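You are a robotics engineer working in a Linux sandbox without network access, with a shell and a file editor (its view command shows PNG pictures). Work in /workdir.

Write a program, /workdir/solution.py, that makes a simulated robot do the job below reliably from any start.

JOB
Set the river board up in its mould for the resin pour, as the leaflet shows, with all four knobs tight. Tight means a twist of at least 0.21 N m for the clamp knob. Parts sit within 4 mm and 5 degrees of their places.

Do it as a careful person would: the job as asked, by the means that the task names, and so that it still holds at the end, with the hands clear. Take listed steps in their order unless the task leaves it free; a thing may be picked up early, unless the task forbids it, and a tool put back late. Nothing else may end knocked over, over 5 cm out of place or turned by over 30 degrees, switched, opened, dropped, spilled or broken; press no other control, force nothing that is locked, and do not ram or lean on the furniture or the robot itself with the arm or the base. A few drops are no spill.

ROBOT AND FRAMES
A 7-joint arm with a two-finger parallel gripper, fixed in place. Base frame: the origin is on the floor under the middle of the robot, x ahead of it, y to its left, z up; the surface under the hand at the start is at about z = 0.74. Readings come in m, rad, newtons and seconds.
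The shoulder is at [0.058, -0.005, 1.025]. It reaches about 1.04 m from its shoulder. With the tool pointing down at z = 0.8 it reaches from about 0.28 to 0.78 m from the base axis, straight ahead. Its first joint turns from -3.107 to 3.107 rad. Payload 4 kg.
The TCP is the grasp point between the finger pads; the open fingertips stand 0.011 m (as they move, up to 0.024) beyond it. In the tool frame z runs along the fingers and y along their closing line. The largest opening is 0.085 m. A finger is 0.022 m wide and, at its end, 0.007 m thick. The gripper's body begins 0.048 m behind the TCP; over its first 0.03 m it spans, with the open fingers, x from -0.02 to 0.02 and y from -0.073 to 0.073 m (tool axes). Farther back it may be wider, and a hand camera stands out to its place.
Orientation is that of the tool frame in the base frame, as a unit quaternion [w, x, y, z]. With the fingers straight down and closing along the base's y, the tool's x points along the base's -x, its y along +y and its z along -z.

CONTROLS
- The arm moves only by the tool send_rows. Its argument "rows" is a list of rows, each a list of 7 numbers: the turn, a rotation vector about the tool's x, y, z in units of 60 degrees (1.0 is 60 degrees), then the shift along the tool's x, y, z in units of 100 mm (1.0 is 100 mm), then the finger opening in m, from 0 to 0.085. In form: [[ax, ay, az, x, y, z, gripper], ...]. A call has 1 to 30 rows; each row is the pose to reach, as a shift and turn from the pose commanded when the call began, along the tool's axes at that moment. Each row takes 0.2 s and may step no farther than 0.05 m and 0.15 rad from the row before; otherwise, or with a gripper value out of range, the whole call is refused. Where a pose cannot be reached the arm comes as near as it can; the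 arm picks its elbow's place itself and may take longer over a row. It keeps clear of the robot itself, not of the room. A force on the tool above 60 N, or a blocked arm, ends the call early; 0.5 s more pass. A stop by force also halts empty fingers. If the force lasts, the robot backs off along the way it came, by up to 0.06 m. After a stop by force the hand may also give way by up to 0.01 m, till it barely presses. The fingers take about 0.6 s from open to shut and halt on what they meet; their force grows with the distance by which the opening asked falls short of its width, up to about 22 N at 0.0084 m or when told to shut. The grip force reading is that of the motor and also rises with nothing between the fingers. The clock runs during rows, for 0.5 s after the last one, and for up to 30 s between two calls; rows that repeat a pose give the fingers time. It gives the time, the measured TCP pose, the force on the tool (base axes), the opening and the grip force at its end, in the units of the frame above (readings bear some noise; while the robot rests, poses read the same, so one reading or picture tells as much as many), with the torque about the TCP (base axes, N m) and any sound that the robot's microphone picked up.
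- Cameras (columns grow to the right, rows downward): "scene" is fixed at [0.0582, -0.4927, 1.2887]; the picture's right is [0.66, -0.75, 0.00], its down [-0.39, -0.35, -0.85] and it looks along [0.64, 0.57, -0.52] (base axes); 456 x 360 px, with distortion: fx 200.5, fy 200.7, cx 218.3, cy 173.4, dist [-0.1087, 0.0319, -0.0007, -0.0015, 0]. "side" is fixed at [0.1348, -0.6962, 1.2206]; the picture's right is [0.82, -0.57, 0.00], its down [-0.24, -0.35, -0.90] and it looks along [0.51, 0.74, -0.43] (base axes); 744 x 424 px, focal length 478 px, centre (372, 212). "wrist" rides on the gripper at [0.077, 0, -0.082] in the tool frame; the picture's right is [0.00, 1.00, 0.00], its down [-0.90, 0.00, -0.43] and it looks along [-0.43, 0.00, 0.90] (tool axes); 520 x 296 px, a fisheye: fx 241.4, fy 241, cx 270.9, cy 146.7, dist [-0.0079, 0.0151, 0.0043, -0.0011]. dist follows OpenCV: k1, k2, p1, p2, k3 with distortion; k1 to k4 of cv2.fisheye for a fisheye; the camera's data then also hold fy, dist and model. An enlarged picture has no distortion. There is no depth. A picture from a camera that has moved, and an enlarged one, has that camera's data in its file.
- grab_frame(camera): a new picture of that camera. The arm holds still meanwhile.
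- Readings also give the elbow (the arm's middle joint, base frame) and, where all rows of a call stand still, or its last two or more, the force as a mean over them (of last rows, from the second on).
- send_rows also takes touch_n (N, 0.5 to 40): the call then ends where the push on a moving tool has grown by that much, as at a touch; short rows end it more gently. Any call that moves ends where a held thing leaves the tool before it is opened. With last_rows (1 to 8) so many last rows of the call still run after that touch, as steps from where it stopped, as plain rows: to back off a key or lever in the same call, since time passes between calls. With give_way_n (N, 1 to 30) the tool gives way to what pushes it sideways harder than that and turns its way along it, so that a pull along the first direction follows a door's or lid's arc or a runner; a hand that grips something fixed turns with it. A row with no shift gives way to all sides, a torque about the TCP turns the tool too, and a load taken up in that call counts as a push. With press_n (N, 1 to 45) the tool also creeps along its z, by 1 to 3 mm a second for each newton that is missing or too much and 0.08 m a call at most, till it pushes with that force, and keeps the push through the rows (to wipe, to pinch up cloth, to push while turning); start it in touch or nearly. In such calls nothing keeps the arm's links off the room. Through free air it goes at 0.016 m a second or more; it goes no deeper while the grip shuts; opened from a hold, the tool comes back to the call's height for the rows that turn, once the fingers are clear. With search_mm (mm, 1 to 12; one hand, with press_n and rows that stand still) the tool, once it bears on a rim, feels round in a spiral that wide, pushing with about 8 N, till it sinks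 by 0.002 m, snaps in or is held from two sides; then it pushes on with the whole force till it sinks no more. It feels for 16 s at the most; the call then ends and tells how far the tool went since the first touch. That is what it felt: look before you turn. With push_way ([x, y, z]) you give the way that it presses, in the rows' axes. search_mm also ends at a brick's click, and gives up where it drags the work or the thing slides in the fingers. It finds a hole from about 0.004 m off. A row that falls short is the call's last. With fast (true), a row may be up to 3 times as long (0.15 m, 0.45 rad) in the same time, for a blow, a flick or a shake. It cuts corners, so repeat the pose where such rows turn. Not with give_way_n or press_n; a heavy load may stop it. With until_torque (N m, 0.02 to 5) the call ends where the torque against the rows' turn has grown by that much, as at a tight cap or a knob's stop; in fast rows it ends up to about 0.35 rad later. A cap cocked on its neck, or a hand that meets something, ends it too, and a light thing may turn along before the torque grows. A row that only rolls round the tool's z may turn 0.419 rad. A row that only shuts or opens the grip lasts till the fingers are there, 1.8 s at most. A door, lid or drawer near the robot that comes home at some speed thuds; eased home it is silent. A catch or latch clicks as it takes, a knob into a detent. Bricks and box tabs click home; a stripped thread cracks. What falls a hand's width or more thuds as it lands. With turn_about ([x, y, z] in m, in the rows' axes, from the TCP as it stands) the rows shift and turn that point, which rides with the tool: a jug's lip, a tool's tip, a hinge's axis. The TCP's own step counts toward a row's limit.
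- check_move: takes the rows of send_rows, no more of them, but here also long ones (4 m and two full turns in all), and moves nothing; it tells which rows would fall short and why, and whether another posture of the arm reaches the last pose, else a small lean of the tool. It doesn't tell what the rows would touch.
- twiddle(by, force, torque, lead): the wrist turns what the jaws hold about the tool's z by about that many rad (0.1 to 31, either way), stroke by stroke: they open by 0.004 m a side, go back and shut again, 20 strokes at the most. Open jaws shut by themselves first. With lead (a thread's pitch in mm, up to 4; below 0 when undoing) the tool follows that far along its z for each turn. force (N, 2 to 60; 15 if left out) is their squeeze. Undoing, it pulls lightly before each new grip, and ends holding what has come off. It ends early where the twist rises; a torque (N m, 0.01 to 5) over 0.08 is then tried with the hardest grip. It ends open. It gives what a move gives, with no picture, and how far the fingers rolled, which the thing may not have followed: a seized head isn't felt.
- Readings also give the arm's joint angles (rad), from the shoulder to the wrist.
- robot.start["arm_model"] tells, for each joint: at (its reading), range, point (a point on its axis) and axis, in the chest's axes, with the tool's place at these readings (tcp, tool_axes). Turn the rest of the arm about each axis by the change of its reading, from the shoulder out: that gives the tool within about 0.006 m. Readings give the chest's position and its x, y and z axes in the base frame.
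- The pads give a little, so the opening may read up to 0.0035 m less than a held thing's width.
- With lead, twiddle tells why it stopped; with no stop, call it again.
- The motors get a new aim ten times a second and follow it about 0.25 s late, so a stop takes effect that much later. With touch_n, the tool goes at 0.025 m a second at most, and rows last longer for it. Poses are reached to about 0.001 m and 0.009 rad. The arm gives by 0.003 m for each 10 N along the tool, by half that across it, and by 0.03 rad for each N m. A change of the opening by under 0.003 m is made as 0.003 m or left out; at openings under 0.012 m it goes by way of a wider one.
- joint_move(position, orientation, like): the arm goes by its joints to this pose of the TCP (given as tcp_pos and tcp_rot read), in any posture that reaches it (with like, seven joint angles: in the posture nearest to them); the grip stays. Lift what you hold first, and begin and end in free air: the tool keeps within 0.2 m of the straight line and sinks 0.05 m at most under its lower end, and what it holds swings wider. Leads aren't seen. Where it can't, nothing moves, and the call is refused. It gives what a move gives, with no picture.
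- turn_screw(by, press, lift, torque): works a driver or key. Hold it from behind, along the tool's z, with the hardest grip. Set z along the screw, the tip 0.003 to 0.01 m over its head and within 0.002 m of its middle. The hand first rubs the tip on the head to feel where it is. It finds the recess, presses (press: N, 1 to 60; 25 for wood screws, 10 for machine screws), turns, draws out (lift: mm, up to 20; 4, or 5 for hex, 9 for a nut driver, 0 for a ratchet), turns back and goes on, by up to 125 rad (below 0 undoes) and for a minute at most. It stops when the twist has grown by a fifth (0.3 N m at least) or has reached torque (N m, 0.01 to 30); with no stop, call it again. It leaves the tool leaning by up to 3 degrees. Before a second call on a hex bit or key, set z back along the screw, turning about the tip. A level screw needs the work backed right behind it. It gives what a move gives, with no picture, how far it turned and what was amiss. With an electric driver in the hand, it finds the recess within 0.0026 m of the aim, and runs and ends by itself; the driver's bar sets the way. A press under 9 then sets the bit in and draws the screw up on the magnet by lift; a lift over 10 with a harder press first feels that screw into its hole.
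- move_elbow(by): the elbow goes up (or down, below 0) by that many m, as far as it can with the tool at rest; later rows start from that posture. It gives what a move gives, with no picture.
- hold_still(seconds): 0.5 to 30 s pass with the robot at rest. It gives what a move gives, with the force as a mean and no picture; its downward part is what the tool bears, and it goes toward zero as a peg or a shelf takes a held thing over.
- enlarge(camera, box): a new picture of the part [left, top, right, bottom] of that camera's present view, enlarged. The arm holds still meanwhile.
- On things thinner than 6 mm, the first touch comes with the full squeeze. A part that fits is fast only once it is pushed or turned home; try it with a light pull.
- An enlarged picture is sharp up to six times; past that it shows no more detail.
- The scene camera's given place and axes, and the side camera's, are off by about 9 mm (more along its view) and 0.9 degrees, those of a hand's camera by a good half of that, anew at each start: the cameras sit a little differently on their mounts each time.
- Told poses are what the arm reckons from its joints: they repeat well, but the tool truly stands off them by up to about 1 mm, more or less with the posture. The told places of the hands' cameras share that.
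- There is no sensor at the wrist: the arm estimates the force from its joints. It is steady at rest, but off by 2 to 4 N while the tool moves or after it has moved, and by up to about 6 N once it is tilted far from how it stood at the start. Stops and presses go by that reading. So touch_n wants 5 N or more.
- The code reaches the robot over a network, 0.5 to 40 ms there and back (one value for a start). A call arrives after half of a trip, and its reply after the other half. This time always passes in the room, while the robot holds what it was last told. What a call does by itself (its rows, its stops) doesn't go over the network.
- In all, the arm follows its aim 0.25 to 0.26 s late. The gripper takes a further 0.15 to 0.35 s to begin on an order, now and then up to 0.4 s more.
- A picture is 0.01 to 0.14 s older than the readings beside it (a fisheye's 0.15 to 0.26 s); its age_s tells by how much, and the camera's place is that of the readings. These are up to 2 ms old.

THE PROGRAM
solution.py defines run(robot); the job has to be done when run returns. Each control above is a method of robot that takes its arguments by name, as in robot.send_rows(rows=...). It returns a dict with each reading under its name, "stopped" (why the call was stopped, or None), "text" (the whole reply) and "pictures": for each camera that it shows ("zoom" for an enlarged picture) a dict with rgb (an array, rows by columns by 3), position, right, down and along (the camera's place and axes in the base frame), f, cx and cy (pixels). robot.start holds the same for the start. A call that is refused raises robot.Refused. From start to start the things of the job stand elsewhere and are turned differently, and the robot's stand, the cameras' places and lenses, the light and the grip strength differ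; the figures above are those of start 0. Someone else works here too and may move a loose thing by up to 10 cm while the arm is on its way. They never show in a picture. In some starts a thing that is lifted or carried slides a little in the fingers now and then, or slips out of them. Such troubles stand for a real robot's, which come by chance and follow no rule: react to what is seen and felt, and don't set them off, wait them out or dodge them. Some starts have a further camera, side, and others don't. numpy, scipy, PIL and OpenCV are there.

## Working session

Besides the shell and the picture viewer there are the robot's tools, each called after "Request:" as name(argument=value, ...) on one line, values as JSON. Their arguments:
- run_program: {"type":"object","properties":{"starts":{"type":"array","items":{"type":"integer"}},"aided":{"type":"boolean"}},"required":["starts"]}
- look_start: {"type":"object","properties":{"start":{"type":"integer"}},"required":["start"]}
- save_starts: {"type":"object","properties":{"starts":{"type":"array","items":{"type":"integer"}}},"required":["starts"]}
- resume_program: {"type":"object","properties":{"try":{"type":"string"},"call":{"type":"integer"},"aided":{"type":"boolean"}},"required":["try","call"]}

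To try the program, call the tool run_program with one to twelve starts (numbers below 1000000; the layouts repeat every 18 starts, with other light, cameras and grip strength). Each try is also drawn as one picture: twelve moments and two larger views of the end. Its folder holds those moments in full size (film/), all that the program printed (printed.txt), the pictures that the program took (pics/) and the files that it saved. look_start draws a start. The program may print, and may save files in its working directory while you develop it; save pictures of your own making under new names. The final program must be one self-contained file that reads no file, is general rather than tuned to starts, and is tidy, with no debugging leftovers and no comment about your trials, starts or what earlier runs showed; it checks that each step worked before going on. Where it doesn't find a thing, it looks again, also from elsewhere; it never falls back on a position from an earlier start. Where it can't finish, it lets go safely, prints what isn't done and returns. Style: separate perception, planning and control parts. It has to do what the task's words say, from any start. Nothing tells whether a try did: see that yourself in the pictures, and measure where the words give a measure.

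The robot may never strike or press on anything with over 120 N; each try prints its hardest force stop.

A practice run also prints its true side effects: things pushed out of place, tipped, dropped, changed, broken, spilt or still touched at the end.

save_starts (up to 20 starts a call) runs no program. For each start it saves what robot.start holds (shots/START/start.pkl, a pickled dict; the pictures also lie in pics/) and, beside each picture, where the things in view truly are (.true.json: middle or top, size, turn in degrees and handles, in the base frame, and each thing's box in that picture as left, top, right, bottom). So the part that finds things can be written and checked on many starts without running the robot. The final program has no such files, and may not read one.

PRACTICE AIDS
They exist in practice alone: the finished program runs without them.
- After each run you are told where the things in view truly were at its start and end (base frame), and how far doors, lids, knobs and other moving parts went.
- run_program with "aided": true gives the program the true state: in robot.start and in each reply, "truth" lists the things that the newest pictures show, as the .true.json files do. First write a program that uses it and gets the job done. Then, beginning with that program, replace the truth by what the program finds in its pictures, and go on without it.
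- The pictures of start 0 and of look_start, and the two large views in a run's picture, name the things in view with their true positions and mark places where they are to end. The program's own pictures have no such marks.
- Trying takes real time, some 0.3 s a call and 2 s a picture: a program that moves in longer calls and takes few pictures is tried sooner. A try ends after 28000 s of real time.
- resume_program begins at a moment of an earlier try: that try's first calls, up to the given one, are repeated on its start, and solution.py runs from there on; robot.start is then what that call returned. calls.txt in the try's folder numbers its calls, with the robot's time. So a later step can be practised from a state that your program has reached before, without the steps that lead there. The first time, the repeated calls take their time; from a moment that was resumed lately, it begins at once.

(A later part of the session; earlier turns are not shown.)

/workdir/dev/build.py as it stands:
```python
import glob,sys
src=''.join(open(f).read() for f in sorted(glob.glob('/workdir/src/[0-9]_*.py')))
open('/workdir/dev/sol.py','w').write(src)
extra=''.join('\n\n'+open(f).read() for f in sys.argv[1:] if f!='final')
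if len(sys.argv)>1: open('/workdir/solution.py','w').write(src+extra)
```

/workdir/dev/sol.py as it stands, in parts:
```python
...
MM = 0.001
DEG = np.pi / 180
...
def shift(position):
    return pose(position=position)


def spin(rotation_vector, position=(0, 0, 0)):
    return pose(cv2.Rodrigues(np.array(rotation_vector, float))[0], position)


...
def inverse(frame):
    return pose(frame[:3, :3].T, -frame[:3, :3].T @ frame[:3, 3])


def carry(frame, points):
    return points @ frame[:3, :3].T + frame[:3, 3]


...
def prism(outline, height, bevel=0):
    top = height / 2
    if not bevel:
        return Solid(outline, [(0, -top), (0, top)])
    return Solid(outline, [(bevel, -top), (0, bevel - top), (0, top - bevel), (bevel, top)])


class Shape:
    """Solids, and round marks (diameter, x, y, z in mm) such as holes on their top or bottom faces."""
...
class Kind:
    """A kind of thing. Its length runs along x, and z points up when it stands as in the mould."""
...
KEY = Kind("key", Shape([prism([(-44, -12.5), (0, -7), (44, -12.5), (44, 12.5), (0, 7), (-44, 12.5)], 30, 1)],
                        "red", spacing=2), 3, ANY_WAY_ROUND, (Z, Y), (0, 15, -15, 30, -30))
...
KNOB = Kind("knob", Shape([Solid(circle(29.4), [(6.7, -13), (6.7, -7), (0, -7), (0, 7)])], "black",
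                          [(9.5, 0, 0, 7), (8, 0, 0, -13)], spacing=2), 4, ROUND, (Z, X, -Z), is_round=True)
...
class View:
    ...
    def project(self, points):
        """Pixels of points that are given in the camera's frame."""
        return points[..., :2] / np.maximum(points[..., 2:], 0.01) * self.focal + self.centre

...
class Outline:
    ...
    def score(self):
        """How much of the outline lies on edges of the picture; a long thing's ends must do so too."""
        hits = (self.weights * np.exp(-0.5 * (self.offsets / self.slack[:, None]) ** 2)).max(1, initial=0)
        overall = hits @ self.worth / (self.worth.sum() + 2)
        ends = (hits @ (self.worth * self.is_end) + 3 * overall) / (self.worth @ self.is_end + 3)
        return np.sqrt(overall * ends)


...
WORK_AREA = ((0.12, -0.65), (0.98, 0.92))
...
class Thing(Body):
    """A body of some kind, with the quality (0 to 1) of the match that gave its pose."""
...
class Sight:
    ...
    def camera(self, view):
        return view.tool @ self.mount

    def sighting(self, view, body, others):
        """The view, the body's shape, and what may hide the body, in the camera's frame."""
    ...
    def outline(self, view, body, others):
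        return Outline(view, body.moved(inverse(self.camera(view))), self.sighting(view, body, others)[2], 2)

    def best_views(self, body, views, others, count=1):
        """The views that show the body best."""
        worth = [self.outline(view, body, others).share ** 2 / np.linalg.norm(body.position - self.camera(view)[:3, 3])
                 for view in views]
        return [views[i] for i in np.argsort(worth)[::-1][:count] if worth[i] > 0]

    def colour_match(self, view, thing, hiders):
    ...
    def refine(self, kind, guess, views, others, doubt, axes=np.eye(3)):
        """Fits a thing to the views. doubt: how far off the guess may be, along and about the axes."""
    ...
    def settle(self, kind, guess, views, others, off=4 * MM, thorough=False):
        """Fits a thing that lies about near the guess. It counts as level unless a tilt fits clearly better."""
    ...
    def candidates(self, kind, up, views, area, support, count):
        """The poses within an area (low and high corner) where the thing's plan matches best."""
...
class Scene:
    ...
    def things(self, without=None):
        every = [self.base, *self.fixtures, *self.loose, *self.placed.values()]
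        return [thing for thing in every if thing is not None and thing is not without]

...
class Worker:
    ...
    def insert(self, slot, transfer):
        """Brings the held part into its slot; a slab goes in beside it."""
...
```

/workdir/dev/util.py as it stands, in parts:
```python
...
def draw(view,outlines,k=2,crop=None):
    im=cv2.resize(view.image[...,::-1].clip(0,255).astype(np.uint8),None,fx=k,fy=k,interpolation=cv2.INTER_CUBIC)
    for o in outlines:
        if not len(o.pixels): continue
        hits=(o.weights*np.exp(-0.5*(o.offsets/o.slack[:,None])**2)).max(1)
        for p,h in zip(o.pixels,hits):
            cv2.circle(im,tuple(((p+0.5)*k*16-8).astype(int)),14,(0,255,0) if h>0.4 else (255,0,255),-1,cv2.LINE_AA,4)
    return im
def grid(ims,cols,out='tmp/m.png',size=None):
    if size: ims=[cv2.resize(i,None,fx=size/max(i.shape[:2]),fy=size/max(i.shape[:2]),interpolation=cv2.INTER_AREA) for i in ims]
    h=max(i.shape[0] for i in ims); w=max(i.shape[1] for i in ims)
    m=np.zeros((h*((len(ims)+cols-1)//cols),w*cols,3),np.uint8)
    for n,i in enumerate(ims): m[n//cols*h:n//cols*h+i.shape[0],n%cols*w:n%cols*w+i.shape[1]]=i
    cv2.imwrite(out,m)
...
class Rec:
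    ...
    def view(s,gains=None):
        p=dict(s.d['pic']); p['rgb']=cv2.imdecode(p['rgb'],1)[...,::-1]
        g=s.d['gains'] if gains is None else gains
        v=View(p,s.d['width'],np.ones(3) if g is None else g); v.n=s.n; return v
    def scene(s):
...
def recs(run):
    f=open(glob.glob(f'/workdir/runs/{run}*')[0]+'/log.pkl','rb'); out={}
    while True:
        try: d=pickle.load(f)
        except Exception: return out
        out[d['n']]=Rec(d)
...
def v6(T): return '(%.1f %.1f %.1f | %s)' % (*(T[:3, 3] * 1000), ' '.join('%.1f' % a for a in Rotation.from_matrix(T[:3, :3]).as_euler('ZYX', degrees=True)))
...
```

Request:
run_program(starts=[3,7,12,17], aided=true)

```text
start 3: the program ran to its end; ended at 1183 s after 639 calls; force stops 0; side effects: none; picture: runs/017_start3/film.png
truly, at the start (base frame, m): mould base middle [0.564, 0.131, 0.785], turned -88.0 degrees; long mould wall middle [0.5, 0.562, 0.768], turned 0.0 degrees; short mould wall middle [0.58, -0.188, 0.768], turned -90.0 degrees; hold-down bar middle [0.56, -0.078, 0.756], turned -90.0 degrees; long mould wall middle [0.5, 0.513, 0.768], turned 0.0 degrees; short mould wall middle [0.58, -0.243, 0.768], turned -90.0 degrees; hold-down bar middle [0.56, -0.133, 0.756], turned -90.0 degrees; dark wood slab middle [0.5, 0.452, 0.758], turned 0.0 degrees; pale wood slab middle [0.5, 0.357, 0.758], turned 0.0 degrees; bow-tie key middle [0.388, 0.013, 0.755], turned 111.0 degrees; bow-tie key middle [0.389, -0.133, 0.763], turned -90.0 degrees; bow-tie key middle [0.338, -0.179, 0.763], turned 89.0 degrees; pressure pad middle [0.675, -0.294, 0.754], turned 30.0 degrees; pressure pad middle [0.585, -0.302, 0.758], turned -90.0 degrees; pressure pad middle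 [0.502, -0.348, 0.752], turned -2.0 degrees; pressure pad middle [0.624, -0.306, 0.758], turned -74.0 degrees
truly, at the end (base frame, m): mould base middle [0.564, 0.13, 0.785], turned -88.0 degrees; long mould wall middle [0.643, 0.134, 0.78], turned 92.0 degrees; short mould wall middle [0.57, -0.001, 0.78], turned -87.0 degrees; hold-down bar middle [0.567, 0.036, 0.808], turned -88.0 degrees; long mould wall middle [0.485, 0.127, 0.78], turned -87.0 degrees; short mould wall middle [0.559, 0.261, 0.78], turned -87.0 degrees; hold-down bar middle [0.56, 0.225, 0.808], turned -87.0 degrees; dark wood slab middle [0.521, 0.127, 0.77], turned -87.0 degrees; pale wood slab middle [0.607, 0.132, 0.77], turned -88.0 degrees; bow-tie key middle [0.558, 0.177, 0.775], turned 94.0 degrees; bow-tie key middle [0.567, 0.13, 0.775], turned -87.0 degrees; bow-tie key middle [0.572, 0.082, 0.775], turned 93.0 degrees; pressure pad middle [0.608, 0.227, 0.79], turned 67.0 degrees; pressure pad middle [0.617, 0.038, 0.79], turned -30.0 degrees; pressure pad middle [0.512, 0.222, 0.79], turned -53.0 degrees; pressure pad middle [0.521, 0.032, 0.79], turned -6.0 degrees
Setback: the key isn't where it was.
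The board is set up and its knobs are tight.
placed 19 clock 1183 real 1893 cpu 104

start 7: the program ran to its end; ended at 1064 s after 579 calls; force stops 0; side effects: none; picture: runs/017_start7/film.png
truly, at the start (base frame, m): mould base middle [0.492, 0.084, 0.785], turned -91.0 degrees; long mould wall middle [0.45, 0.512, 0.768], turned 0.0 degrees; short mould wall middle [0.591, -0.261, 0.768], turned -92.0 degrees; hold-down bar middle [0.503, -0.126, 0.756], turned -91.0 degrees; long mould wall middle [0.45, 0.463, 0.768], turned 0.0 degrees; short mould wall middle [0.521, -0.291, 0.768], turned -91.0 degrees; hold-down bar middle [0.502, -0.181, 0.756], turned -91.0 degrees; dark wood slab middle [0.45, 0.402, 0.758], turned 0.0 degrees; pale wood slab middle [0.45, 0.307, 0.758], turned 0.0 degrees; bow-tie key middle [0.305, -0.095, 0.762], turned 140.0 degrees; bow-tie key middle [0.331, -0.179, 0.763], turned -91.0 degrees; bow-tie key middle [0.383, -0.227, 0.763], turned 101.0 degrees; pressure pad middle [0.58, -0.35, 0.758], turned -91.0 degrees; pressure pad middle [0.525, -0.35, 0.758], turned -91.0 degrees; pressure pad middle [0.47, -0.349, 0.758], turned -91.0 degrees; pressure pad middle [0.411, -0.367, 0.758], turned 153.0 degrees
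truly, at the end (base frame, m): mould base middle [0.492, 0.084, 0.785], turned -91.0 degrees; long mould wall middle [0.572, 0.084, 0.78], turned 89.0 degrees; short mould wall middle [0.496, 0.216, 0.78], turned -91.0 degrees; hold-down bar middle [0.493, 0.179, 0.808], turned -91.0 degrees; long mould wall middle [0.413, 0.086, 0.78], turned -91.0 degrees; short mould wall middle [0.49, -0.046, 0.78], turned -91.0 degrees; hold-down bar middle [0.491, -0.011, 0.808], turned -91.0 degrees; dark wood slab middle [0.449, 0.086, 0.77], turned -91.0 degrees; pale wood slab middle [0.535, 0.085, 0.77], turned -91.0 degrees; bow-tie key middle [0.494, 0.086, 0.775], turned 90.0 degrees; bow-tie key middle [0.498, 0.038, 0.775], turned -91.0 degrees; bow-tie key middle [0.49, 0.134, 0.775], turned 90.0 degrees; pressure pad middle [0.543, 0.18, 0.79], turned -57.0 degrees; pressure pad middle [0.443, -0.008, 0.79], turned -18.0 degrees; pressure pad middle [0.447, 0.182, 0.79], turned -34.0 degrees; pressure pad middle [0.539, -0.01, 0.79], turned -162.0 degrees
The board is set up and its knobs are tight.
placed 19 clock 1064 real 1735 cpu 96

start 12: the program ran to its end; ended at 2173 s after 896 calls; force stops 0; side effects: none; picture: runs/017_start12/film.png
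truly, at the start (base frame, m): mould base middle [0.497, 0.081, 0.785], turned -92.0 degrees; long mould wall middle [0.441, 0.512, 0.768], turned -2.0 degrees; short mould wall middle [0.722, -0.211, 0.76], turned 9.0 degrees; hold-down bar middle [0.51, -0.128, 0.756], turned -90.0 degrees; long mould wall middle [0.439, 0.463, 0.768], turned -2.0 degrees; short mould wall middle [0.53, -0.293, 0.768], turned -90.0 degrees; hold-down bar middle [0.51, -0.183, 0.756], turned -90.0 degrees; dark wood slab middle [0.437, 0.402, 0.758], turned -2.0 degrees; pale wood slab middle [0.416, 0.316, 0.758], turned 2.0 degrees; bow-tie key middle [0.296, -0.086, 0.76], turned 146.0 degrees; bow-tie key middle [0.339, -0.183, 0.763], turned -90.0 degrees; bow-tie key middle [0.376, -0.227, 0.763], turned -86.0 degrees; pressure pad middle [0.59, -0.352, 0.758], turned -90.0 degrees; pressure pad middle [0.535, -0.352, 0.758], turned -90.0 degrees; pressure pad middle [0.476, -0.334, 0.758], turned -87.0 degrees; pressure pad middle [0.26, -0.372, 0.752], turned -90.0 degrees
truly, at the end (base frame, m): mould base middle [0.497, 0.081, 0.785], turned -92.0 degrees; long mould wall middle [0.576, 0.078, 0.78], turned 88.0 degrees; short mould wall middle [0.493, -0.051, 0.78], turned 88.0 degrees; hold-down bar middle [0.499, 0.176, 0.808], turned -92.0 degrees; long mould wall middle [0.418, 0.082, 0.78], turned -92.0 degrees; short mould wall middle [0.5, 0.211, 0.78], turned -92.0 degrees; hold-down bar middle [0.494, -0.015, 0.808], turned -92.0 degrees; dark wood slab middle [0.454, 0.08, 0.77], turned -92.0 degrees; pale wood slab middle [0.54, 0.078, 0.77], turned -92.0 degrees; bow-tie key middle [0.501, 0.079, 0.775], turned 88.0 degrees; bow-tie key middle [0.496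, 0.127, 0.775], turned -92.0 degrees; bow-tie key middle [0.502, 0.03, 0.775], turned -92.0 degrees; pressure pad middle [0.542, -0.018, 0.79], turned -18.0 degrees; pressure pad middle [0.547, 0.171, 0.79], turned -41.0 degrees; pressure pad middle [0.447, -0.015, 0.79], turned -74.0 degrees; pressure pad middle [0.453, 0.175, 0.79], turned -76.0 degrees
Setback: the pad doesn't sit in its place.
Setback: the pad doesn't sit in its place.
Setback: no knob was found.
Setback: there is no way to look at that place.
Setback: there is no way to look at that place.
Setback: there is no way to look at that place.
Setback: no knob was found.
Setback: no knob was found.
Setback: no knob was found.
Setback: the arm couldn't get there.
Setback: the arm couldn't get there.
Setback: the arm couldn't get there.
Not done: 1 of the knobs not in place
placed 18 clock 2173 real 3403 cpu 915

start 17: the program ran to its end; ended at 1149 s after 640 calls; force stops 0; side effects: none; picture: runs/017_start17/film.png
truly, at the start (base frame, m): mould base middle [0.53, 0.03, 0.785], turned -90.0 degrees; long mould wall middle [0.558, 0.483, 0.768], turned -177.0 degrees; short mould wall middle [0.769, -0.257, 0.76], turned -158.0 degrees; hold-down bar middle [0.56, -0.178, 0.756], turned -90.0 degrees; long mould wall middle [0.495, 0.425, 0.768], turned 3.0 degrees; short mould wall middle [0.565, -0.302, 0.768], turned -117.0 degrees; hold-down bar middle [0.56, -0.233, 0.756], turned -90.0 degrees; dark wood slab middle [0.498, 0.364, 0.758], turned 3.0 degrees; pale wood slab middle [0.502, 0.269, 0.758], turned 3.0 degrees; bow-tie key middle [0.35, -0.105, 0.755], turned -113.0 degrees; bow-tie key middle [0.389, -0.233, 0.763], turned -90.0 degrees; bow-tie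 key middle [0.389, -0.288, 0.763], turned -90.0 degrees; pressure pad middle [0.593, -0.435, 0.754], turned 144.0 degrees; pressure pad middle [0.48, -0.436, 0.754], turned 59.0 degrees; pressure pad middle [0.53, -0.402, 0.758], turned -90.0 degrees; pressure pad middle [0.479, -0.38, 0.758], turned -149.0 degrees
truly, at the end (base frame, m): mould base middle [0.53, 0.03, 0.785], turned -90.0 degrees; long mould wall middle [0.45, 0.029, 0.78], turned -90.0 degrees; short mould wall middle [0.531, -0.102, 0.78], turned -90.0 degrees; hold-down bar middle [0.53, 0.124, 0.808], turned -90.0 degrees; long mould wall middle [0.61, 0.029, 0.78], turned 90.0 degrees; short mould wall middle [0.53, 0.16, 0.78], turned -90.0 degrees; hold-down bar middle [0.531, -0.064, 0.808], turned -90.0 degrees; dark wood slab middle [0.487, 0.028, 0.77], turned -90.0 degrees; pale wood slab middle [0.573, 0.03, 0.77], turned -90.0 degrees; bow-tie key middle [0.533, 0.029, 0.775], turned -89.0 degrees; bow-tie key middle [0.526, 0.077, 0.775], turned -89.0 degrees; bow-tie key middle [0.536, -0.019, 0.775], turned -89.0 degrees; pressure pad middle [0.483, -0.068, 0.79], turned 103.0 degrees; pressure pad middle [0.578, 0.124, 0.79], turned 167.0 degrees; pressure pad middle [0.482, 0.122, 0.79], turned -28.0 degrees; pressure pad middle [0.578, -0.066, 0.79], turned -123.0 degrees
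Setback: the pad doesn't sit in its place.
The board is set up and its knobs are tight.
placed 19 clock 1149 real 1882 cpu 104
```

```bash
cd /workdir && python dev/sm.py 017 | cut -c1-2500
```

```text
017_start12 SURVEY |27 long h44 L57 feel+ c |56 long h74 L1 c |85 short h103 L1 c |114 short h131 L0 c |142 pale gone148 h160 L1 c |178 dark h196 L1 c |215 key h232 L0 c243 q0.44 |243 key h260 L-0 c272 q0.56 |272 key h289 L1 c300 q0.36 |300 pad h317q0.45 L1 c !!fill the pad doesn't sit in its place |329 pad h346q0.39 L1 c !!fill the pad doesn't sit in its place |357 pad |363 pad h380q0.49 L2 c391 q0.58 |391 pad h408q0.39 L1 c |419 pad SET h438(-3.7 3.9 p-6) L-4 h461q0.48 L1 c |473 bar h490 L32 feel+ c |503 bar h520 L17 feel+ c |532 knob h549 L9 tw15.9 tw15.7 tw6.5! tw0.0! tw0.0! |563 knob h582 L8 tw5.0 |591 knob h608 L8 tw5.0 |619 knob gone626 gone632 gone638 gone644 gone650 gone656 !!fill no knob was found |656 knob gone662 gone668 gone674 !!fill there is no way to look at that place |674 knob !!fill there is no way to look at that place |674 knob !!fill there is no way to look at that place |674 knob SURVEY gone702 SURVEY gone730 SURVEY gone757 !!fill no knob was found |757 knob gone763 gone769 gone775 gone781 gone787 gone793 !!fill no knob was found |793 knob gone799 gone805 gone811 gone817 gone823 gone829 !!fill no knob was found |829 knob gone835 gone841 gone847 SURVEY !!fill the arm couldn't get there |861 knob SURVEY !!fill the arm couldn't get there |878 knob SURVEY !!fill the arm couldn't get there
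017_start17 SURVEY |27 long h44 L58 feel+ c |56 long h73 L58 feel+ c |85 short h103 L1 c |114 short h131 L1 c |142 pale h160 L1 c |178 dark h196 L2 c |215 key h232 L1 c243 q0.44 |243 key h260 L1 c272 q0.48 |272 key h289 L0 c300 q0.53 |300 pad h317 L1 c |328 pad h346q0.47 L2 c |357 pad h375 L1 c !!fill the pad doesn't sit in its place |387 pad h404 L2 c415 q0.59 |415 pad h432 L1 c |443 bar h460 L16 feel+ c |473 bar h490 L16 feel+ c |502 knob h520 L9 tw15.9 tw15.5 tw6.5! tw0.0! tw0.0! |534 knob h551 L8 tw5.0 |561 knob h578 L8 tw5.0 |588 knob SET h607 L0 h630 L9 tw5.0
017_start3 SURVEY |27 long h44 L64 feel+ c |56 long h74 L2 c |87 short h104 L-0 c |115 short h132 L1 c |143 pale h161 L2 c |179 dark h197 L2 c |216 key h233 L0 c244 q0.46 |244 key h261 L1 c272 q0.46 |272 key !!fill the key isn't where it was |282 key h299(-0.2 0.9 p-1) L0 c310 q0.42 |310 pad h327 L1 c |338 pad h355 L0 c |367 pad h384 L1 c |395 pad SET h413 L1 h435 L1 c |446 bar h463 L10 feel+ c |475 bar h492 L0 c |503 knob h520 L9 tw16.1 tw15.7 tw9.4! tw0.3! tw0.0! |533 knob h551 L8 tw5.0 |560 knob h577 L8 tw5.0 |587 knob SET h604 L1 h627 L9 tw5.0
017_start7 SURVEY |27 long h44 L1 c |56 long h74 L2 c |85 short h102(0.9 -1.5 p-0) L1 c |113 short h130 L-1 c |141 pale h159 L1 c |178 dark h196 L1 c |214 key h231 L2 c243 q0.51 |243 key h260 L0 c271 q0.48 |271 key h288 L1 c300 q0.53 |300 pad h317q0.48 L0 c |328 pad h345 L0 c |356 pad h373 L1 c |384 pad h401 L0 c |412 bar h429 L1 c |440 bar h457 L16 feel+ c |469 knob h486 L9 tw15.9 tw12.6 tw9.7! tw1.2 tw0.4! |499 knob h516 L8 tw5.0 |525 knob h542 L8 tw5.0 |551 knob h568 L8 tw5.0
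```

View /workdir/runs/017_start7/film.png

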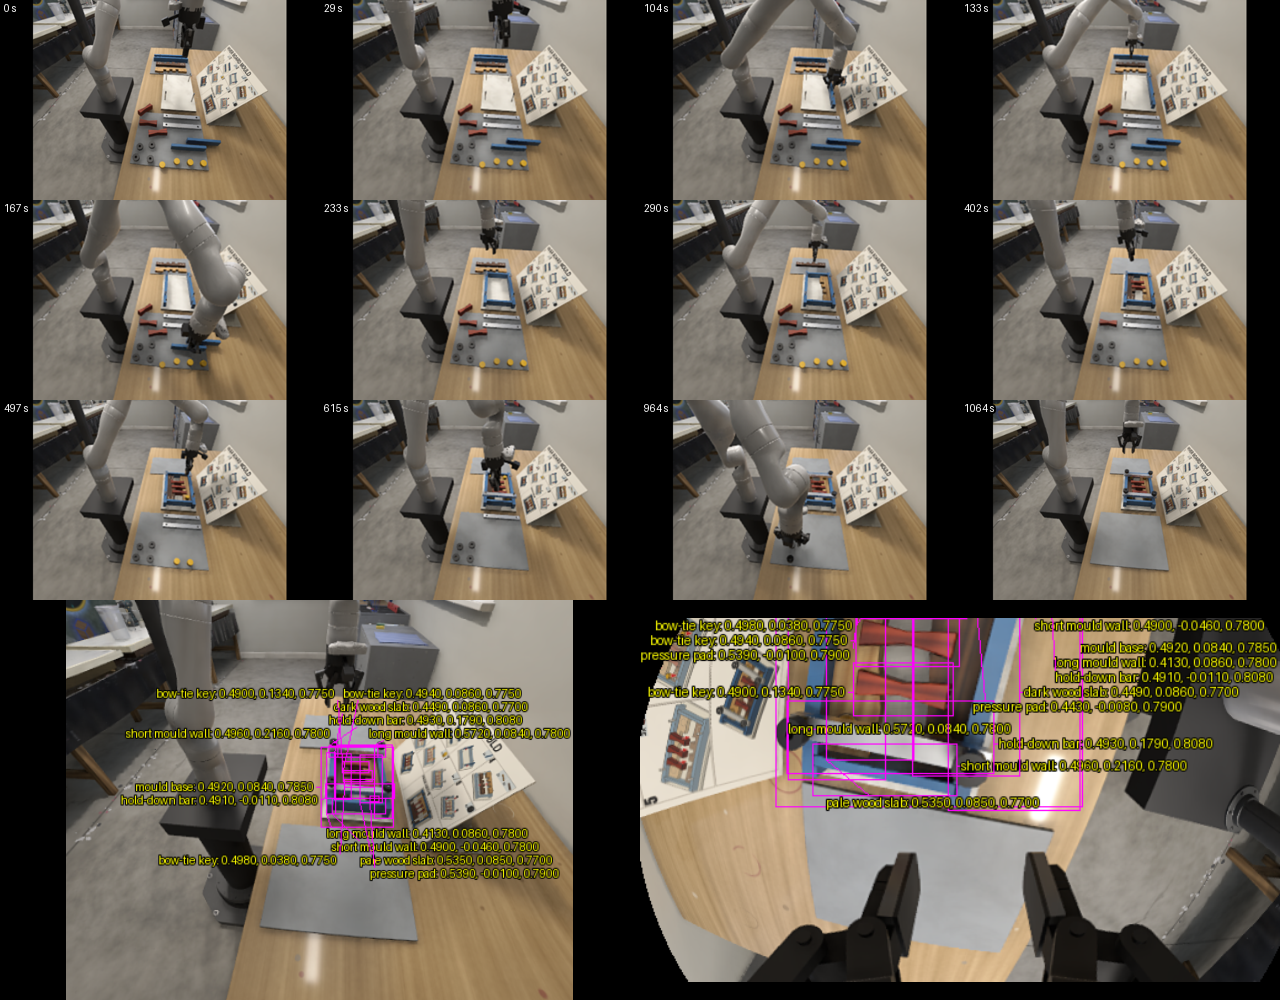

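```bash
cd /workdir && grep -E "find_at|< search|> release|< lower|moved|> fill|> pick" runs/017_start12/log.txt | awk '$1>=300 && $1<=392' | cut -c1-220; echo; grep -E "find_at|< search|> release|< lower|moved|> fill" runs/017_start17/log.txt | awk '$1>=357 && $1<=390' | cut -c1-220; echo; grep -E "< search" runs/017_start12/log.txt | awk '$1<30' | grep knob| cut -c1-420;  grep -E "< search|review" runs/017_start12/log.txt | awk '$1>=619 && $1<=660' | cut -c1-260
```

```text
 300  465.8   < find_at slot key[48.  6.] -> key(502.4 29.8 775.6 | -1.7 0.1 -0.8)q0.36 
 300  465.8  > fill [slot pad[95. 47.]] 
 306  472.2   > pick [pad(590.0 -352.6 759.1 | -9.1 0.0 -0.1)q0.71 pickup[(0.0 -0.0 19.0 | -30.0 0.0 180.0) w23.9 b15 o45.9 c0.30] [v303 v306]] 
 317  487.8    moved -0.3 -0.1 -0.7 -0.0 -0.0 -0.0 0.45
 321  495.1    < lower  -> 0.0012 
 321  495.1   > release [0.0279] 
 329  502.8   < find_at slot pad[95. 47.] -> pad(542.0 -19.4 790.2 | -91.8 1.4 -0.8)q0.67 
 329  502.8   < search pad -> [pad(541.9 -19.2 790.6 | 14.4 -0.0 0.0)q0.67] 5.1s
 329  502.8  > fill [slot pad[95. 47.]] 
 335  513.7   > pick [pad(541.6 -19.2 790.6 | 24.4 0.0 -0.0)q0.57 pickup[(0.0 -0.0 19.0 | -60.0 0.0 180.0) w23.9 b15 o28.9 c2.17] [v332 v335]] 
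 346  533.4    moved -0.2 -0.0 -0.5 -0.0 -0.0 0.0 0.39
 349  539.0    < lower  -> 0.0007 
 349  539.0   > release [0.0279] 
 357  546.9   < find_at slot pad[95. 47.] -> pad(541.6 -18.4 791.5 | -91.7 0.7 -2.2)q0.64 
 357  546.9   < search pad -> [pad(541.8 -18.4 791.4 | 6.7 0.0 -0.0)q0.66] 4.4s
 357  546.9  > fill [slot pad[95. 47.]] 
 363  556.3  > fill [slot pad[-95.  47.]] 
 369  563.4   > pick [pad(535.1 -352.6 759.7 | -6.0 0.0 -0.0)q0.70 pickup[(0.0 -0.0 19.0 | -30.0 0.0 180.0) w23.9 b15 o45.9 c0.30] [v366 v369]] 
 380  579.9    moved -0.2 -0.1 -0.4 -0.0 -0.0 -0.0 0.49
 383  585.5    < lower  -> 0.0015 
 383  585.5   > release [0.0299] 
 391  593.0   < find_at slot pad[-95.  47.] -> pad(547.6 171.4 790.5 | -91.7 2.7 0.2)q0.58 
 391  593.0  > fill [slot pad[ 95. -47.]] 

 357  505.3   < find_at slot pad[-95.  47.] -> pad(577.7 124.0 790.6 | -89.8 -1.3 -0.5)q0.70 
 357  505.3  > fill [slot pad[ 95. -47.]] 
 375  532.7    moved 0.3 0.0 0.6 -0.0 -0.0 0.1 0.59
 379  539.1    < lower  -> 0.0009 
 379  539.1   > release [0.0299] 
 387  547.1   < find_at slot pad[ 95. -47.] -> pad(483.4 -67.2 791.4 | -90.0 4.3 -0.5)q0.68 
 387  547.1   < search pad -> [pad(483.4 -68.3 790.6 | -0.0 -0.0 -0.0)q0.75] 3.9s
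 387  547.1  > fill [slot pad[ 95. -47.]] 

  27   44.1  < search knob -> [knob(369.9 -353.0 761.7 | -3.4 -0.0 -0.0)q0.77 knob(419.1 -296.0 761.9 | 1.5 -0.0 -0.0)q0.76 knob(294.0 -295.3 761.1 | 11.3 -0.0 -0.0)q0.72 knob(227.6 263.7 747.9 | 111.1 -81.0 167.0)q0.45] 4.9s
 626 1154.2    < search knob -> [knob(226.6 108.1 737.8 | -1.8 -79.2 1.3)q0.47] 22.8s
 626 1154.2    review [v623 v626] knob(281.1 289.7 756.4 | 34.2 85.0 36.1)q0.22 gone [knob(281.1 289.7 756.4 | 34.2 85.0 36.1)q0.22] 24.4s
 632 1183.5    < search knob -> [knob(260.8 -23.9 818.8 | 2.4 -67.6 -2.9)q0.49] 33.9s
 632 1183.5    review [v629 v632] knob(229.2 107.0 754.6 | 6.9 -31.3 -90.5)q0.31 gone [knob(229.2 107.0 754.6 | 6.9 -31.3 -90.5)q0.31] 35.7s
 638 1219.5    < search knob -> [knob(250.0 -150.6 815.3 | 4.6 -77.8 175.7)q0.43] 34.7s
 638 1219.5    review [v635 v638] knob(258.2 -23.2 754.7 | 88.9 -88.8 -89.7)q0.00 gone [knob(258.2 -23.2 754.7 | 88.9 -88.8 -89.7)q0.00] 36.0s
 644 1254.4    < search knob -> [knob(430.3 -71.7 774.7 | 129.0 -90.0 178.1)q0.42] 32.0s
 644 1254.4    review [v641 v644] knob(255.2 -149.3 755.0 | 90.3 -89.1 89.6)q0.03 gone [knob(255.2 -149.3 755.0 | 90.3 -89.1 89.6)q0.03] 33.7s
 650 1291.1    < search knob -> [knob(493.8 5.8 798.6 | -98.2 -80.0 -173.2)q0.53] 22.0s
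 650 1291.1    review [v647 v650] knob(429.3 -70.7 768.1 | -1.2 -1.9 -84.5)q0.27 gone [knob(429.3 -70.7 768.1 | -1.2 -1.9 -84.5)q0.27] 23.7s
 656 1321.0    < search knob -> [knob(503.9 180.5 774.7 | -8.7 -90.0 -0.5)q0.52] 27.0s
 656 1321.0    review [v653 v656] knob(488.1 14.2 764.3 | 6.6 -9.4 -76.7)q0.34 gone [knob(488.1 14.2 764.3 | 6.6 -9.4 -76.7)q0.34] 28.6s
```

```bash
cd /workdir && cat dev/show.py; ls runs/017_start12/film/; ls runs/017_start12 
```

```text
# show.py run cols size n1 n2 ... (n+ : draw the scene as known at the next picture; n- : no overlay)
from util import *
R=recs(sys.argv[1]); ns=sorted(R); ims=[]
for a in sys.argv[4:]:
    n=int(a.strip('+-')); n=min(ns,key=lambda x:abs(x-n)); v=R[n].view()
    sc=R[ns[min(ns.index(n)+1,len(ns)-1)] if a.endswith('+') else n].scene()
    ims.append(show(sc,v,[] if a.endswith('-') else None))
grid(ims,int(sys.argv[2]),size=int(sys.argv[3]))
00_0s.png
01_78s.png
02_130s.png
03_186s.png
04_280s.png
05_434s.png
06_598s.png
07_1010s.png
08_1216s.png
09_1460s.png
10_1865s.png
11_2173s.png
calls.txt
film
film.png
log.pkl
log.txt
pics
printed.txt
solution.py
```

```bash
cd /workdir && python - <<'EOF'
import cv2
a=cv2.imread('runs/017_start12/film/00_0s.png'); b=cv2.imread('runs/017_start12/film/11_2173s.png'); print(a.shape)
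import sys; sys.path.insert(0,'dev')
from util import *
R=recs('017_start12'); ns=sorted(R); print(ns[:12])
g=R[ns[10]].d['gains']
ims=[R[n].view(g).image[...,::-1].clip(0,255).astype(np.uint8) for n in (ns[0],ns[1],ns[6])]
grid([a]+ims,2,size=520)
EOF
```

```text
(400, 640, 3)
[3, 6, 9, 12, 15, 18, 21, 24, 27, 30, 33, 37]
```

View /workdir/tmp/m.png

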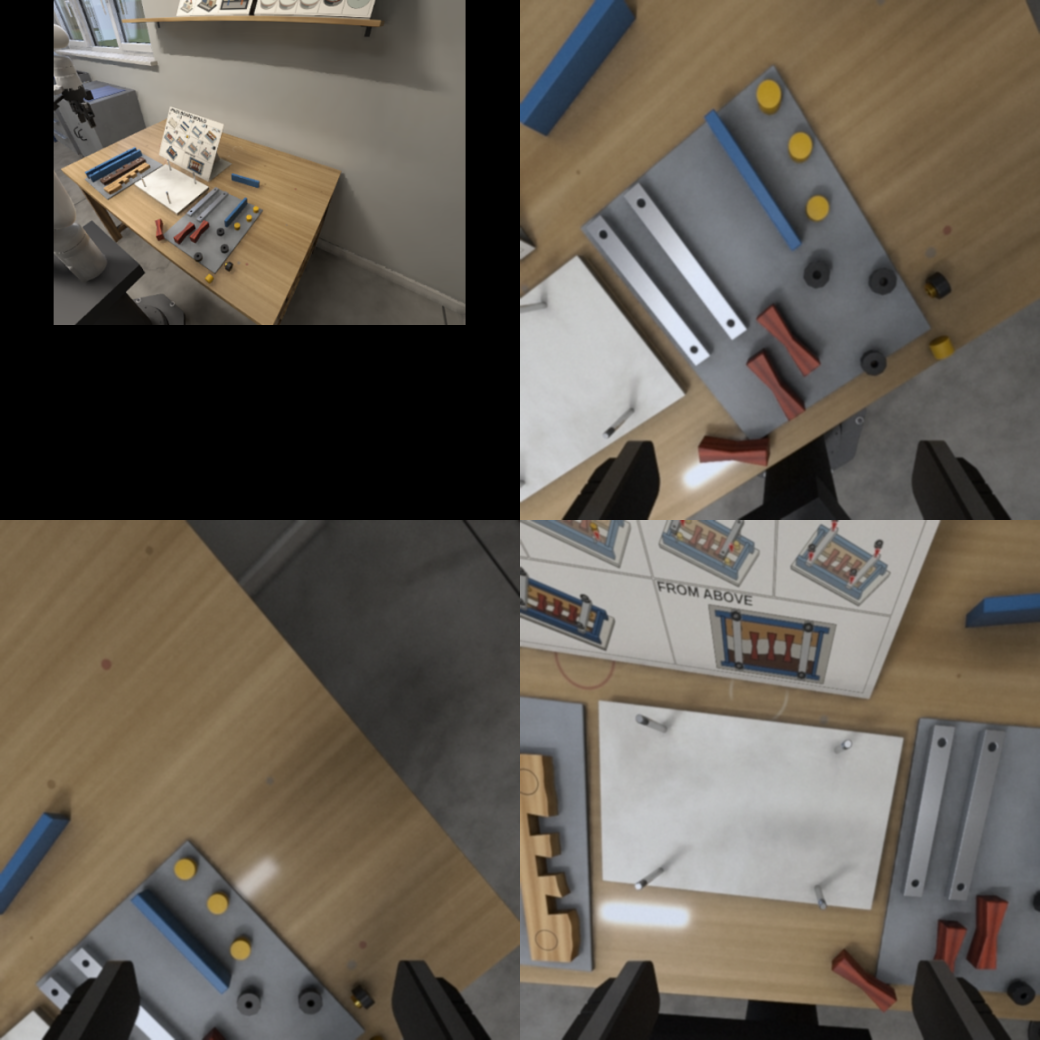

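```bash
cd /workdir && cat > dev/t12.py <<'EOF'
from util import *
def survey(run):
    R=recs(run); ns=sorted(R); d=R[ns[9]]; sc=d.scene()
    return sc,[R[n].view(d.d['gains']) for n in ns[:7]],R
if __name__=='__main__':
    sc,V,R=survey('017_start12'); S=sc.sight
    sc.loose=[t for t in sc.loose if t.kind is not KNOB]
    for up in KNOB.rests:
        C=S.candidates(KNOB,up,V,WORK_AREA,S.table+0.004,30)
        print(up,len(C),[tuple((c[:2,3]*1000).round().astype(int).tolist()) for c in C])
        for c in C:
            if np.linalg.norm(c[:2,3]-(0.33,-0.42))<0.04:
                b=Thing(KNOB.shape,c,KNOB); see=S.best_views(b,V,sc.things(),3)
                t=S.settle(KNOB,c,see,sc.things()); t2=S.settle(KNOB,c,see,sc.things(),thorough=True); print(v6(c),v6(t.pose),t.quality,v6(t2.pose),t2.quality,[v.n for v in see])
EOF
python dev/t12.py
```

```text
[0. 0. 1.] 30 [(292, -294), (368, -352), (418, -294), (902, 374), (892, 182), (236, 248), (572, 770), (886, 140), (634, 772), (240, -240), (908, 504), (902, 318), (234, 218), (890, 226), (890, 274), (236, -202), (738, -614), (334, -402), (234, 280), (782, -614), (236, 266), (808, -616), (756, -616), (888, 314), (614, 770), (596, 770), (238, -222), (714, -616), (686, -616), (664, -616)]
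(333.7 -402.3 757.4 | 0.0 0.0 0.0) (332.0 -400.0 753.6 | -5.6 -0.0 -0.0) 0.13614489556639495 (327.1 -404.6 754.3 | 0.4 -7.0 90.1) 0.40784000978889456 [3, 6]
[1. 0. 0.] 30 [(894, 186), (294, -294), (904, 316), (902, 372), (426, -306), (884, 310), (368, -352), (894, 226), (640, 770), (240, 242), (234, 268), (236, -200), (910, 412), (756, -616), (574, 772), (894, 408), (890, 264), (896, 276), (884, 148), (628, 764), (912, 504), (738, -618), (468, 312), (440, 416), (364, 298), (778, -618), (330, -404), (420, 306), (894, 296), (238, 218)]
(329.7 -404.3 759.1 | -83.1 -90.0 0.0) (327.4 -404.1 755.3 | -92.2 -90.0 1.4) 0.3493262734501788 (327.4 -404.1 755.3 | -92.2 -90.0 1.4) 0.3493262734501788 [3, 6]
[-0. -0. -1.] 30 [(292, -296), (368, -352), (418, -294), (892, 188), (902, 374), (908, 504), (900, 316), (890, 228), (886, 142), (236, 248), (896, 274), (634, 772), (572, 770), (886, 264), (240, -240), (236, -200), (886, 308), (808, -616), (880, 168), (738, -616), (778, -616), (234, 224), (234, 282), (756, -616), (234, 268), (908, 414), (596, 770), (614, 770), (876, 188), (236, -222)]<sys>:0: UserWarning: Gimbal lock detected. Setting third angle to zero since it is not possible to uniquely determine all angles.
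```

```bash
cd /workdir && grep -E "> pick|review|staging|moved" runs/017_start17/log.txt | awk '$1>=588' | cut -c1-250; grep -E "> pick|review|staging|moved" runs/017_start3/log.txt | awk '$1>=587' | cut -c1-250
cat > dev/crop.py <<'EOF'
from util import *
def crop(sc,v,t,half=45,k=4,overlay=True,things=None):
    S=sc.sight; p=v.project(carry(inverse(S.camera(v)),t.position)); 
    O=[S.outline(v,x,sc.things()) for x in (things or [t])] if overlay else []
    im=draw(v,O,k); im=np.pad(im,((half*k,)*2,(half*k,)*2,(0,0))); c=(p*k).astype(int)+half*k
    return im[c[1]-half*k:c[1]+half*k,c[0]-half*k:c[0]+half*k].copy()
EOF
python - <<'EOF' 2>/dev/null
import sys; sys.path.insert(0,'dev')
from crop import *
from t12 import survey
ims=[]
for run,ns in (('017_start17',(591,594,597)),('017_start3',(590,593,596))):
    R=recs(run); N=sorted(R); last=min(N,key=lambda x:abs(x-ns[-1])); sc=R[last].scene(); t=[t for t in sc.loose if t.kind is KNOB][0]
    for n in (ns[0],ns[2]):
        v=R[min(N,key=lambda x:abs(x-n))].view(); h=45 if n==ns[0] else 80
        ims+=[crop(sc,v,t,h,overlay=False),crop(sc,v,t,h)]
sc,V,R=survey('017_start12'); t=Thing(KNOB.shape,shift((0.3274,-0.4041,0.7553))@spin(-92.2*DEG*Z)@spin(-90*DEG*Y),KNOB)
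for v in V[:2]: ims+=[crop(sc,v,t,30,8,overlay=False),crop(sc,v,t,30,8)]
grid(ims,4,size=250)
EOF
```

```text
 594 1058.4    review [v591 v594] knob(324.7 -419.0 755.7 | -3.2 -48.9 2.4)q0.68 gone [] 1.2s
 594 1058.4   < staging knob(324.7 -419.0 755.7 | -3.2 -48.9 2.4)q0.68 -> transfer[pickup[(4.8 0.0 17.9 | 180.0 -15.0 180.0) w29.4 b13 o51.4 c2.38] goal(420.0 -360.0 761.0 | 150.0 0.0 0.0) o39.4 c3.05] 
 594 1058.4   > pick [knob(324.7 -419.0 755.7 | -3.2 -48.9 2.4)q0.68 pickup[(4.8 0.0 17.9 | 180.0 -15.0 180.0) w29.4 b13 o51.4 c2.38] [v591 v594]] 
 607 1080.8    moved -0.3 0.1 0.7 0.0 0.2 0.1 0.73
 618 1092.5    review [v615 v618] knob(421.6 -361.2 761.5 | 147.5 -0.0 0.0)q0.72 gone [] 1.4s
 618 1092.5   > pick [knob(421.6 -361.2 761.5 | 147.5 -0.0 0.0)q0.72 pickup[(0.0 0.0 18.6 | 75.0 0.0 180.0) w29.3 b12 o51.3 c0.68] [v615 v618]] 
 630 1114.1    moved -0.7 -0.1 -0.3 -0.0 0.1 0.1 0.65
 593 1093.9    review [v590 v593] knob(368.0 -336.1 755.8 | 2.9 -3.2 46.9)q0.70 gone [] 1.1s
 593 1093.9   < staging knob(368.0 -336.1 755.8 | 2.9 -3.2 46.9)q0.70 -> transfer[pickup[(0.0 -0.0 18.6 | -90.0 0.0 180.0) w29.4 b12 o43.4 c2.11] goal(420.0 -360.0 753.0 | 60.0 0.0 0.0) o39.4 c2.83] 
 593 1093.9   > pick [knob(368.0 -336.1 755.8 | 2.9 -3.2 46.9)q0.70 pickup[(0.0 -0.0 18.6 | -90.0 0.0 180.0) w29.4 b12 o43.4 c2.11] [v590 v593]] 
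 604 1111.3    moved -0.3 -0.1 0.1 -0.0 0.0 0.0 0.65
 615 1123.2    review [v612 v615] knob(421.0 -360.7 753.8 | 57.1 0.0 0.0)q0.72 gone [] 1.3s
 615 1123.2   > pick [knob(421.0 -360.7 753.8 | 57.1 0.0 0.0)q0.72 pickup[(-0.0 0.0 18.6 | 150.0 0.0 180.0) w29.3 b12 o43.3 c0.74] [v612 v615]] 
 627 1146.7    moved -0.1 0.1 0.4 0.0 0.0 -0.1 0.63
```

View /workdir/tmp/m.png

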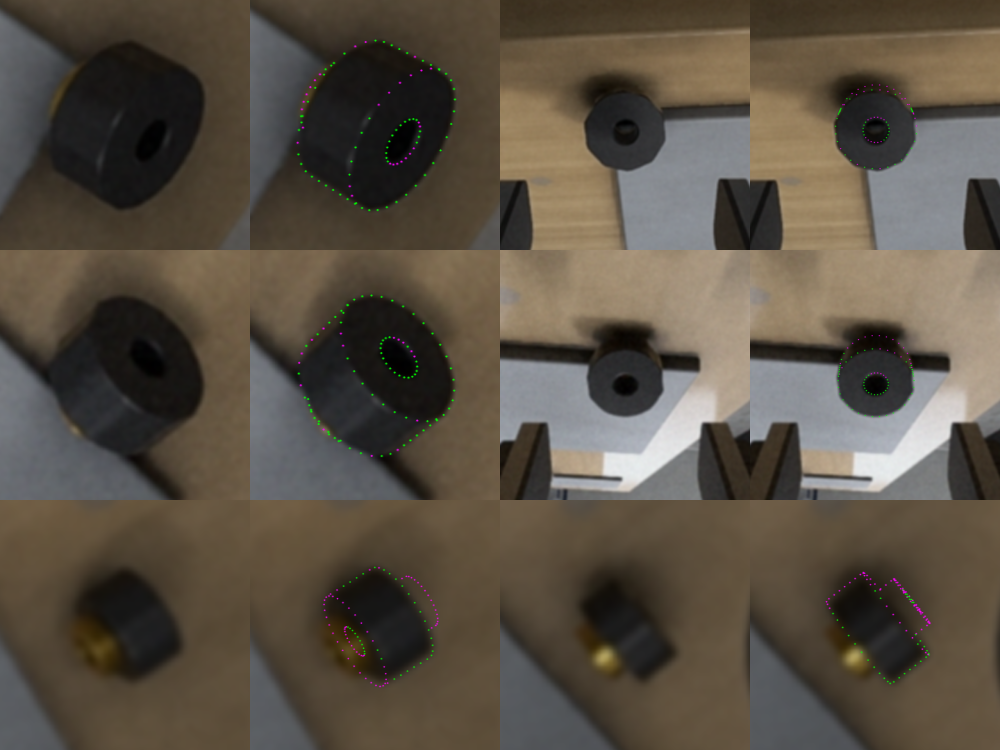

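```bash
cd /workdir && python - <<'EOF' 2>/dev/null
import sys; sys.path.insert(0,'dev')
from crop import *
ims=[]
for run,n in (('017_start12',300),('017_start3',310),('017_start17',243)):
    R=recs(run); N=sorted(R); i=N.index(n); sc=R[N[i+1]].scene(); t=[t for s,t in sc.placed.items() if t.kind is KEY][-1]
    for m in N[i-1:i+1]:
        v=R[m].view(); ims+=[crop(sc,v,t,85,3)]
        o=sc.sight.outline(v,t,sc.things()); print(run,m,o.share,o.score(),sc.sight.colour_match(v,t,sc.sight.sighting(v,t,sc.things())[2]))
grid(ims,3,size=380)
EOF
```

```text
017_start12 297 0.7571428571428571 0.36582484544207033 0.9086911
017_start12 300 1.0 0.32590218231200796 0.89750683
017_start3 307 0.7357142857142858 0.4332596271027822 0.90635216
017_start3 310 1.0 0.402442498632885 0.8965406
017_start17 240 0.8928571428571429 0.4981969365327194 0.9097719
017_start17 243 0.75 0.47196901995225493 0.8685458
```

View /workdir/tmp/m.png

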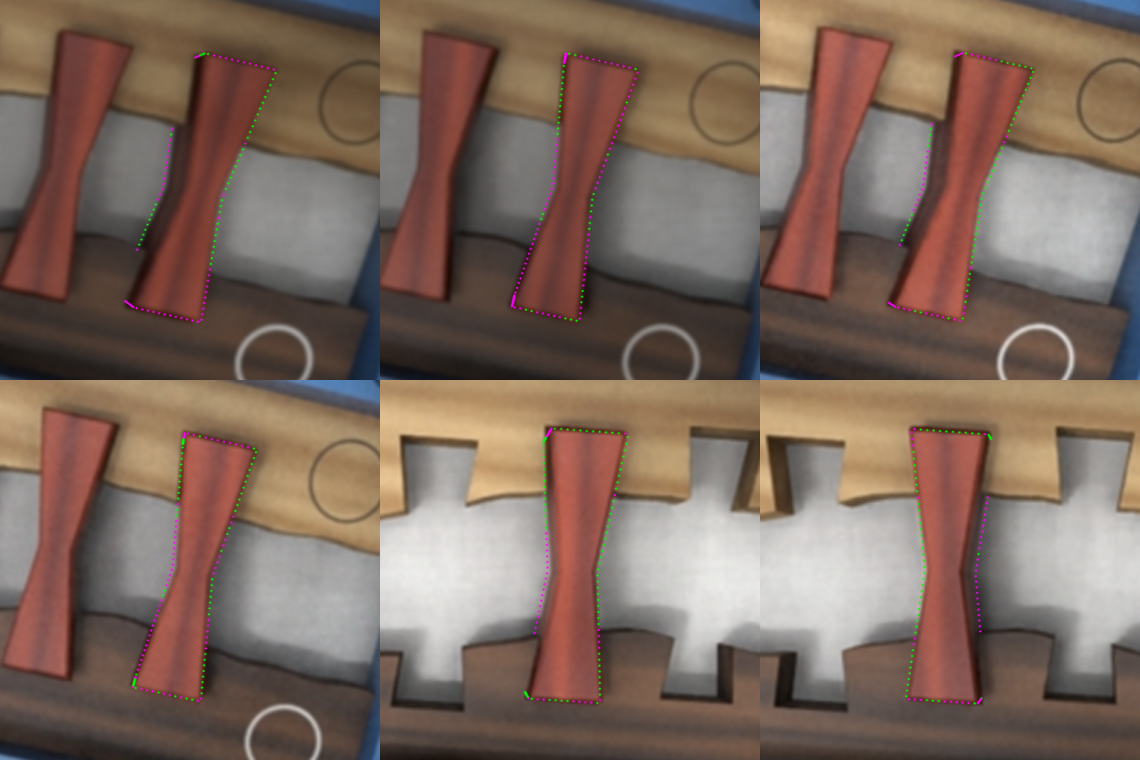

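```bash
cd /workdir && cat > dev/t13.py <<'EOF'
from util import *
import re
cases=[]
for run in ('017_start12','017_start3','017_start17','017_start7'):
    R=recs(run); N=sorted(R)
    for l in open(glob.glob(f'runs/{run}')[0]+'/log.txt'):
        if '< find_at slot key' in l:
            n=int(l.split()[0]); i=N.index(n); sc=R[N[i+1]].scene(); t=[t for s,t in sc.placed.items() if t.kind is KEY][-1]
            cases.append(('p',sc,t,[R[m].view() for m in N[i-1:i+1]]))
        if '> pick [key' in l:
            n=int(l.split()[0]); i=N.index(n); sc=R[N[i+1]].scene(); p=np.array([float(x) for x in re.findall(r'-?\d+\.\d+',l.split('[key(')[1])[:3]])*MM
            t=min(sc.loose,key=lambda t:np.linalg.norm(t.position-p)); cases.append(('l',sc,t,[R[m].view() for m in N[i-1:i+1]]))
def test(name,shape):
    K=Kind('key',shape); q={'p':[],'l':[]}
    for tag,sc,t,V in cases:
        q[tag].append(sc.sight.refine(K,t.pose,V,sc.things(t),(MM,MM,MM/2,0.01,0.01,0.01)).quality)
    print(name,'placed %.3f min %.2f loose %.3f min %.2f'%(np.mean(q['p']),min(q['p']),np.mean(q['l']),min(q['l'])))
def key(L,w,e,b): return Shape([prism([(-L,-e),(0,-w),(L,-e),(L,e),(0,w),(-L,e)],30,b)],'red',spacing=2)
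for a in ((44,7,12.5,1),(44,7,12.5,0),(44,6.5,12.5,1),(44,6,12.5,1),(44,6.5,12,1),(43.5,6.5,12,1),(43.5,6.5,12,0),(43.5,6,12,0),(43.7,6.2,12.2,0),(43.7,6.2,11.8,0),(43.3,6,11.7,0)): test(a,key(*a))
EOF
python dev/t13.py 2>/dev/null; grep -A12 "> pick \[key" runs/017_start7/log.txt | grep -oE " w[0-9.]+ " | tr -d '\n'
```

```text
(44, 7, 12.5, 1) placed 0.453 min 0.36 loose 0.657 min 0.54
(44, 7, 12.5, 0) placed 0.396 min 0.33 loose 0.529 min 0.39
(44, 6.5, 12.5, 1) placed 0.593 min 0.40 loose 0.741 min 0.62
(44, 6, 12.5, 1) placed 0.663 min 0.52 loose 0.773 min 0.69
(44, 6.5, 12, 1) placed 0.680 min 0.41 loose 0.719 min 0.63
(43.5, 6.5, 12, 1) placed 0.678 min 0.60 loose 0.645 min 0.46
(43.5, 6.5, 12, 0) placed 0.588 min 0.49 loose 0.607 min 0.46
(43.5, 6, 12, 0) placed 0.639 min 0.58 loose 0.690 min 0.55
(43.7, 6.2, 12.2, 0) placed 0.541 min 0.45 loose 0.688 min 0.59
(43.7, 6.2, 11.8, 0) placed 0.656 min 0.55 loose 0.701 min 0.61
(43.3, 6, 11.7, 0) placed 0.720 min 0.66 loose 0.642 min 0.50
 w16.8  w38.9  w38.9  w38.9  w38.9  w15.1  w15.1  w16.8  w15.1  w15.1  w16.8  w31.2  w31.2  w31.2  w31.2  w15.6  w15.6  w16.8  w15.6  w15.6  w16.8  w39.1  w39.1  w39.1  w39.1  w15.1  w15.1  w16.8  w15.1  w15.1 
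```

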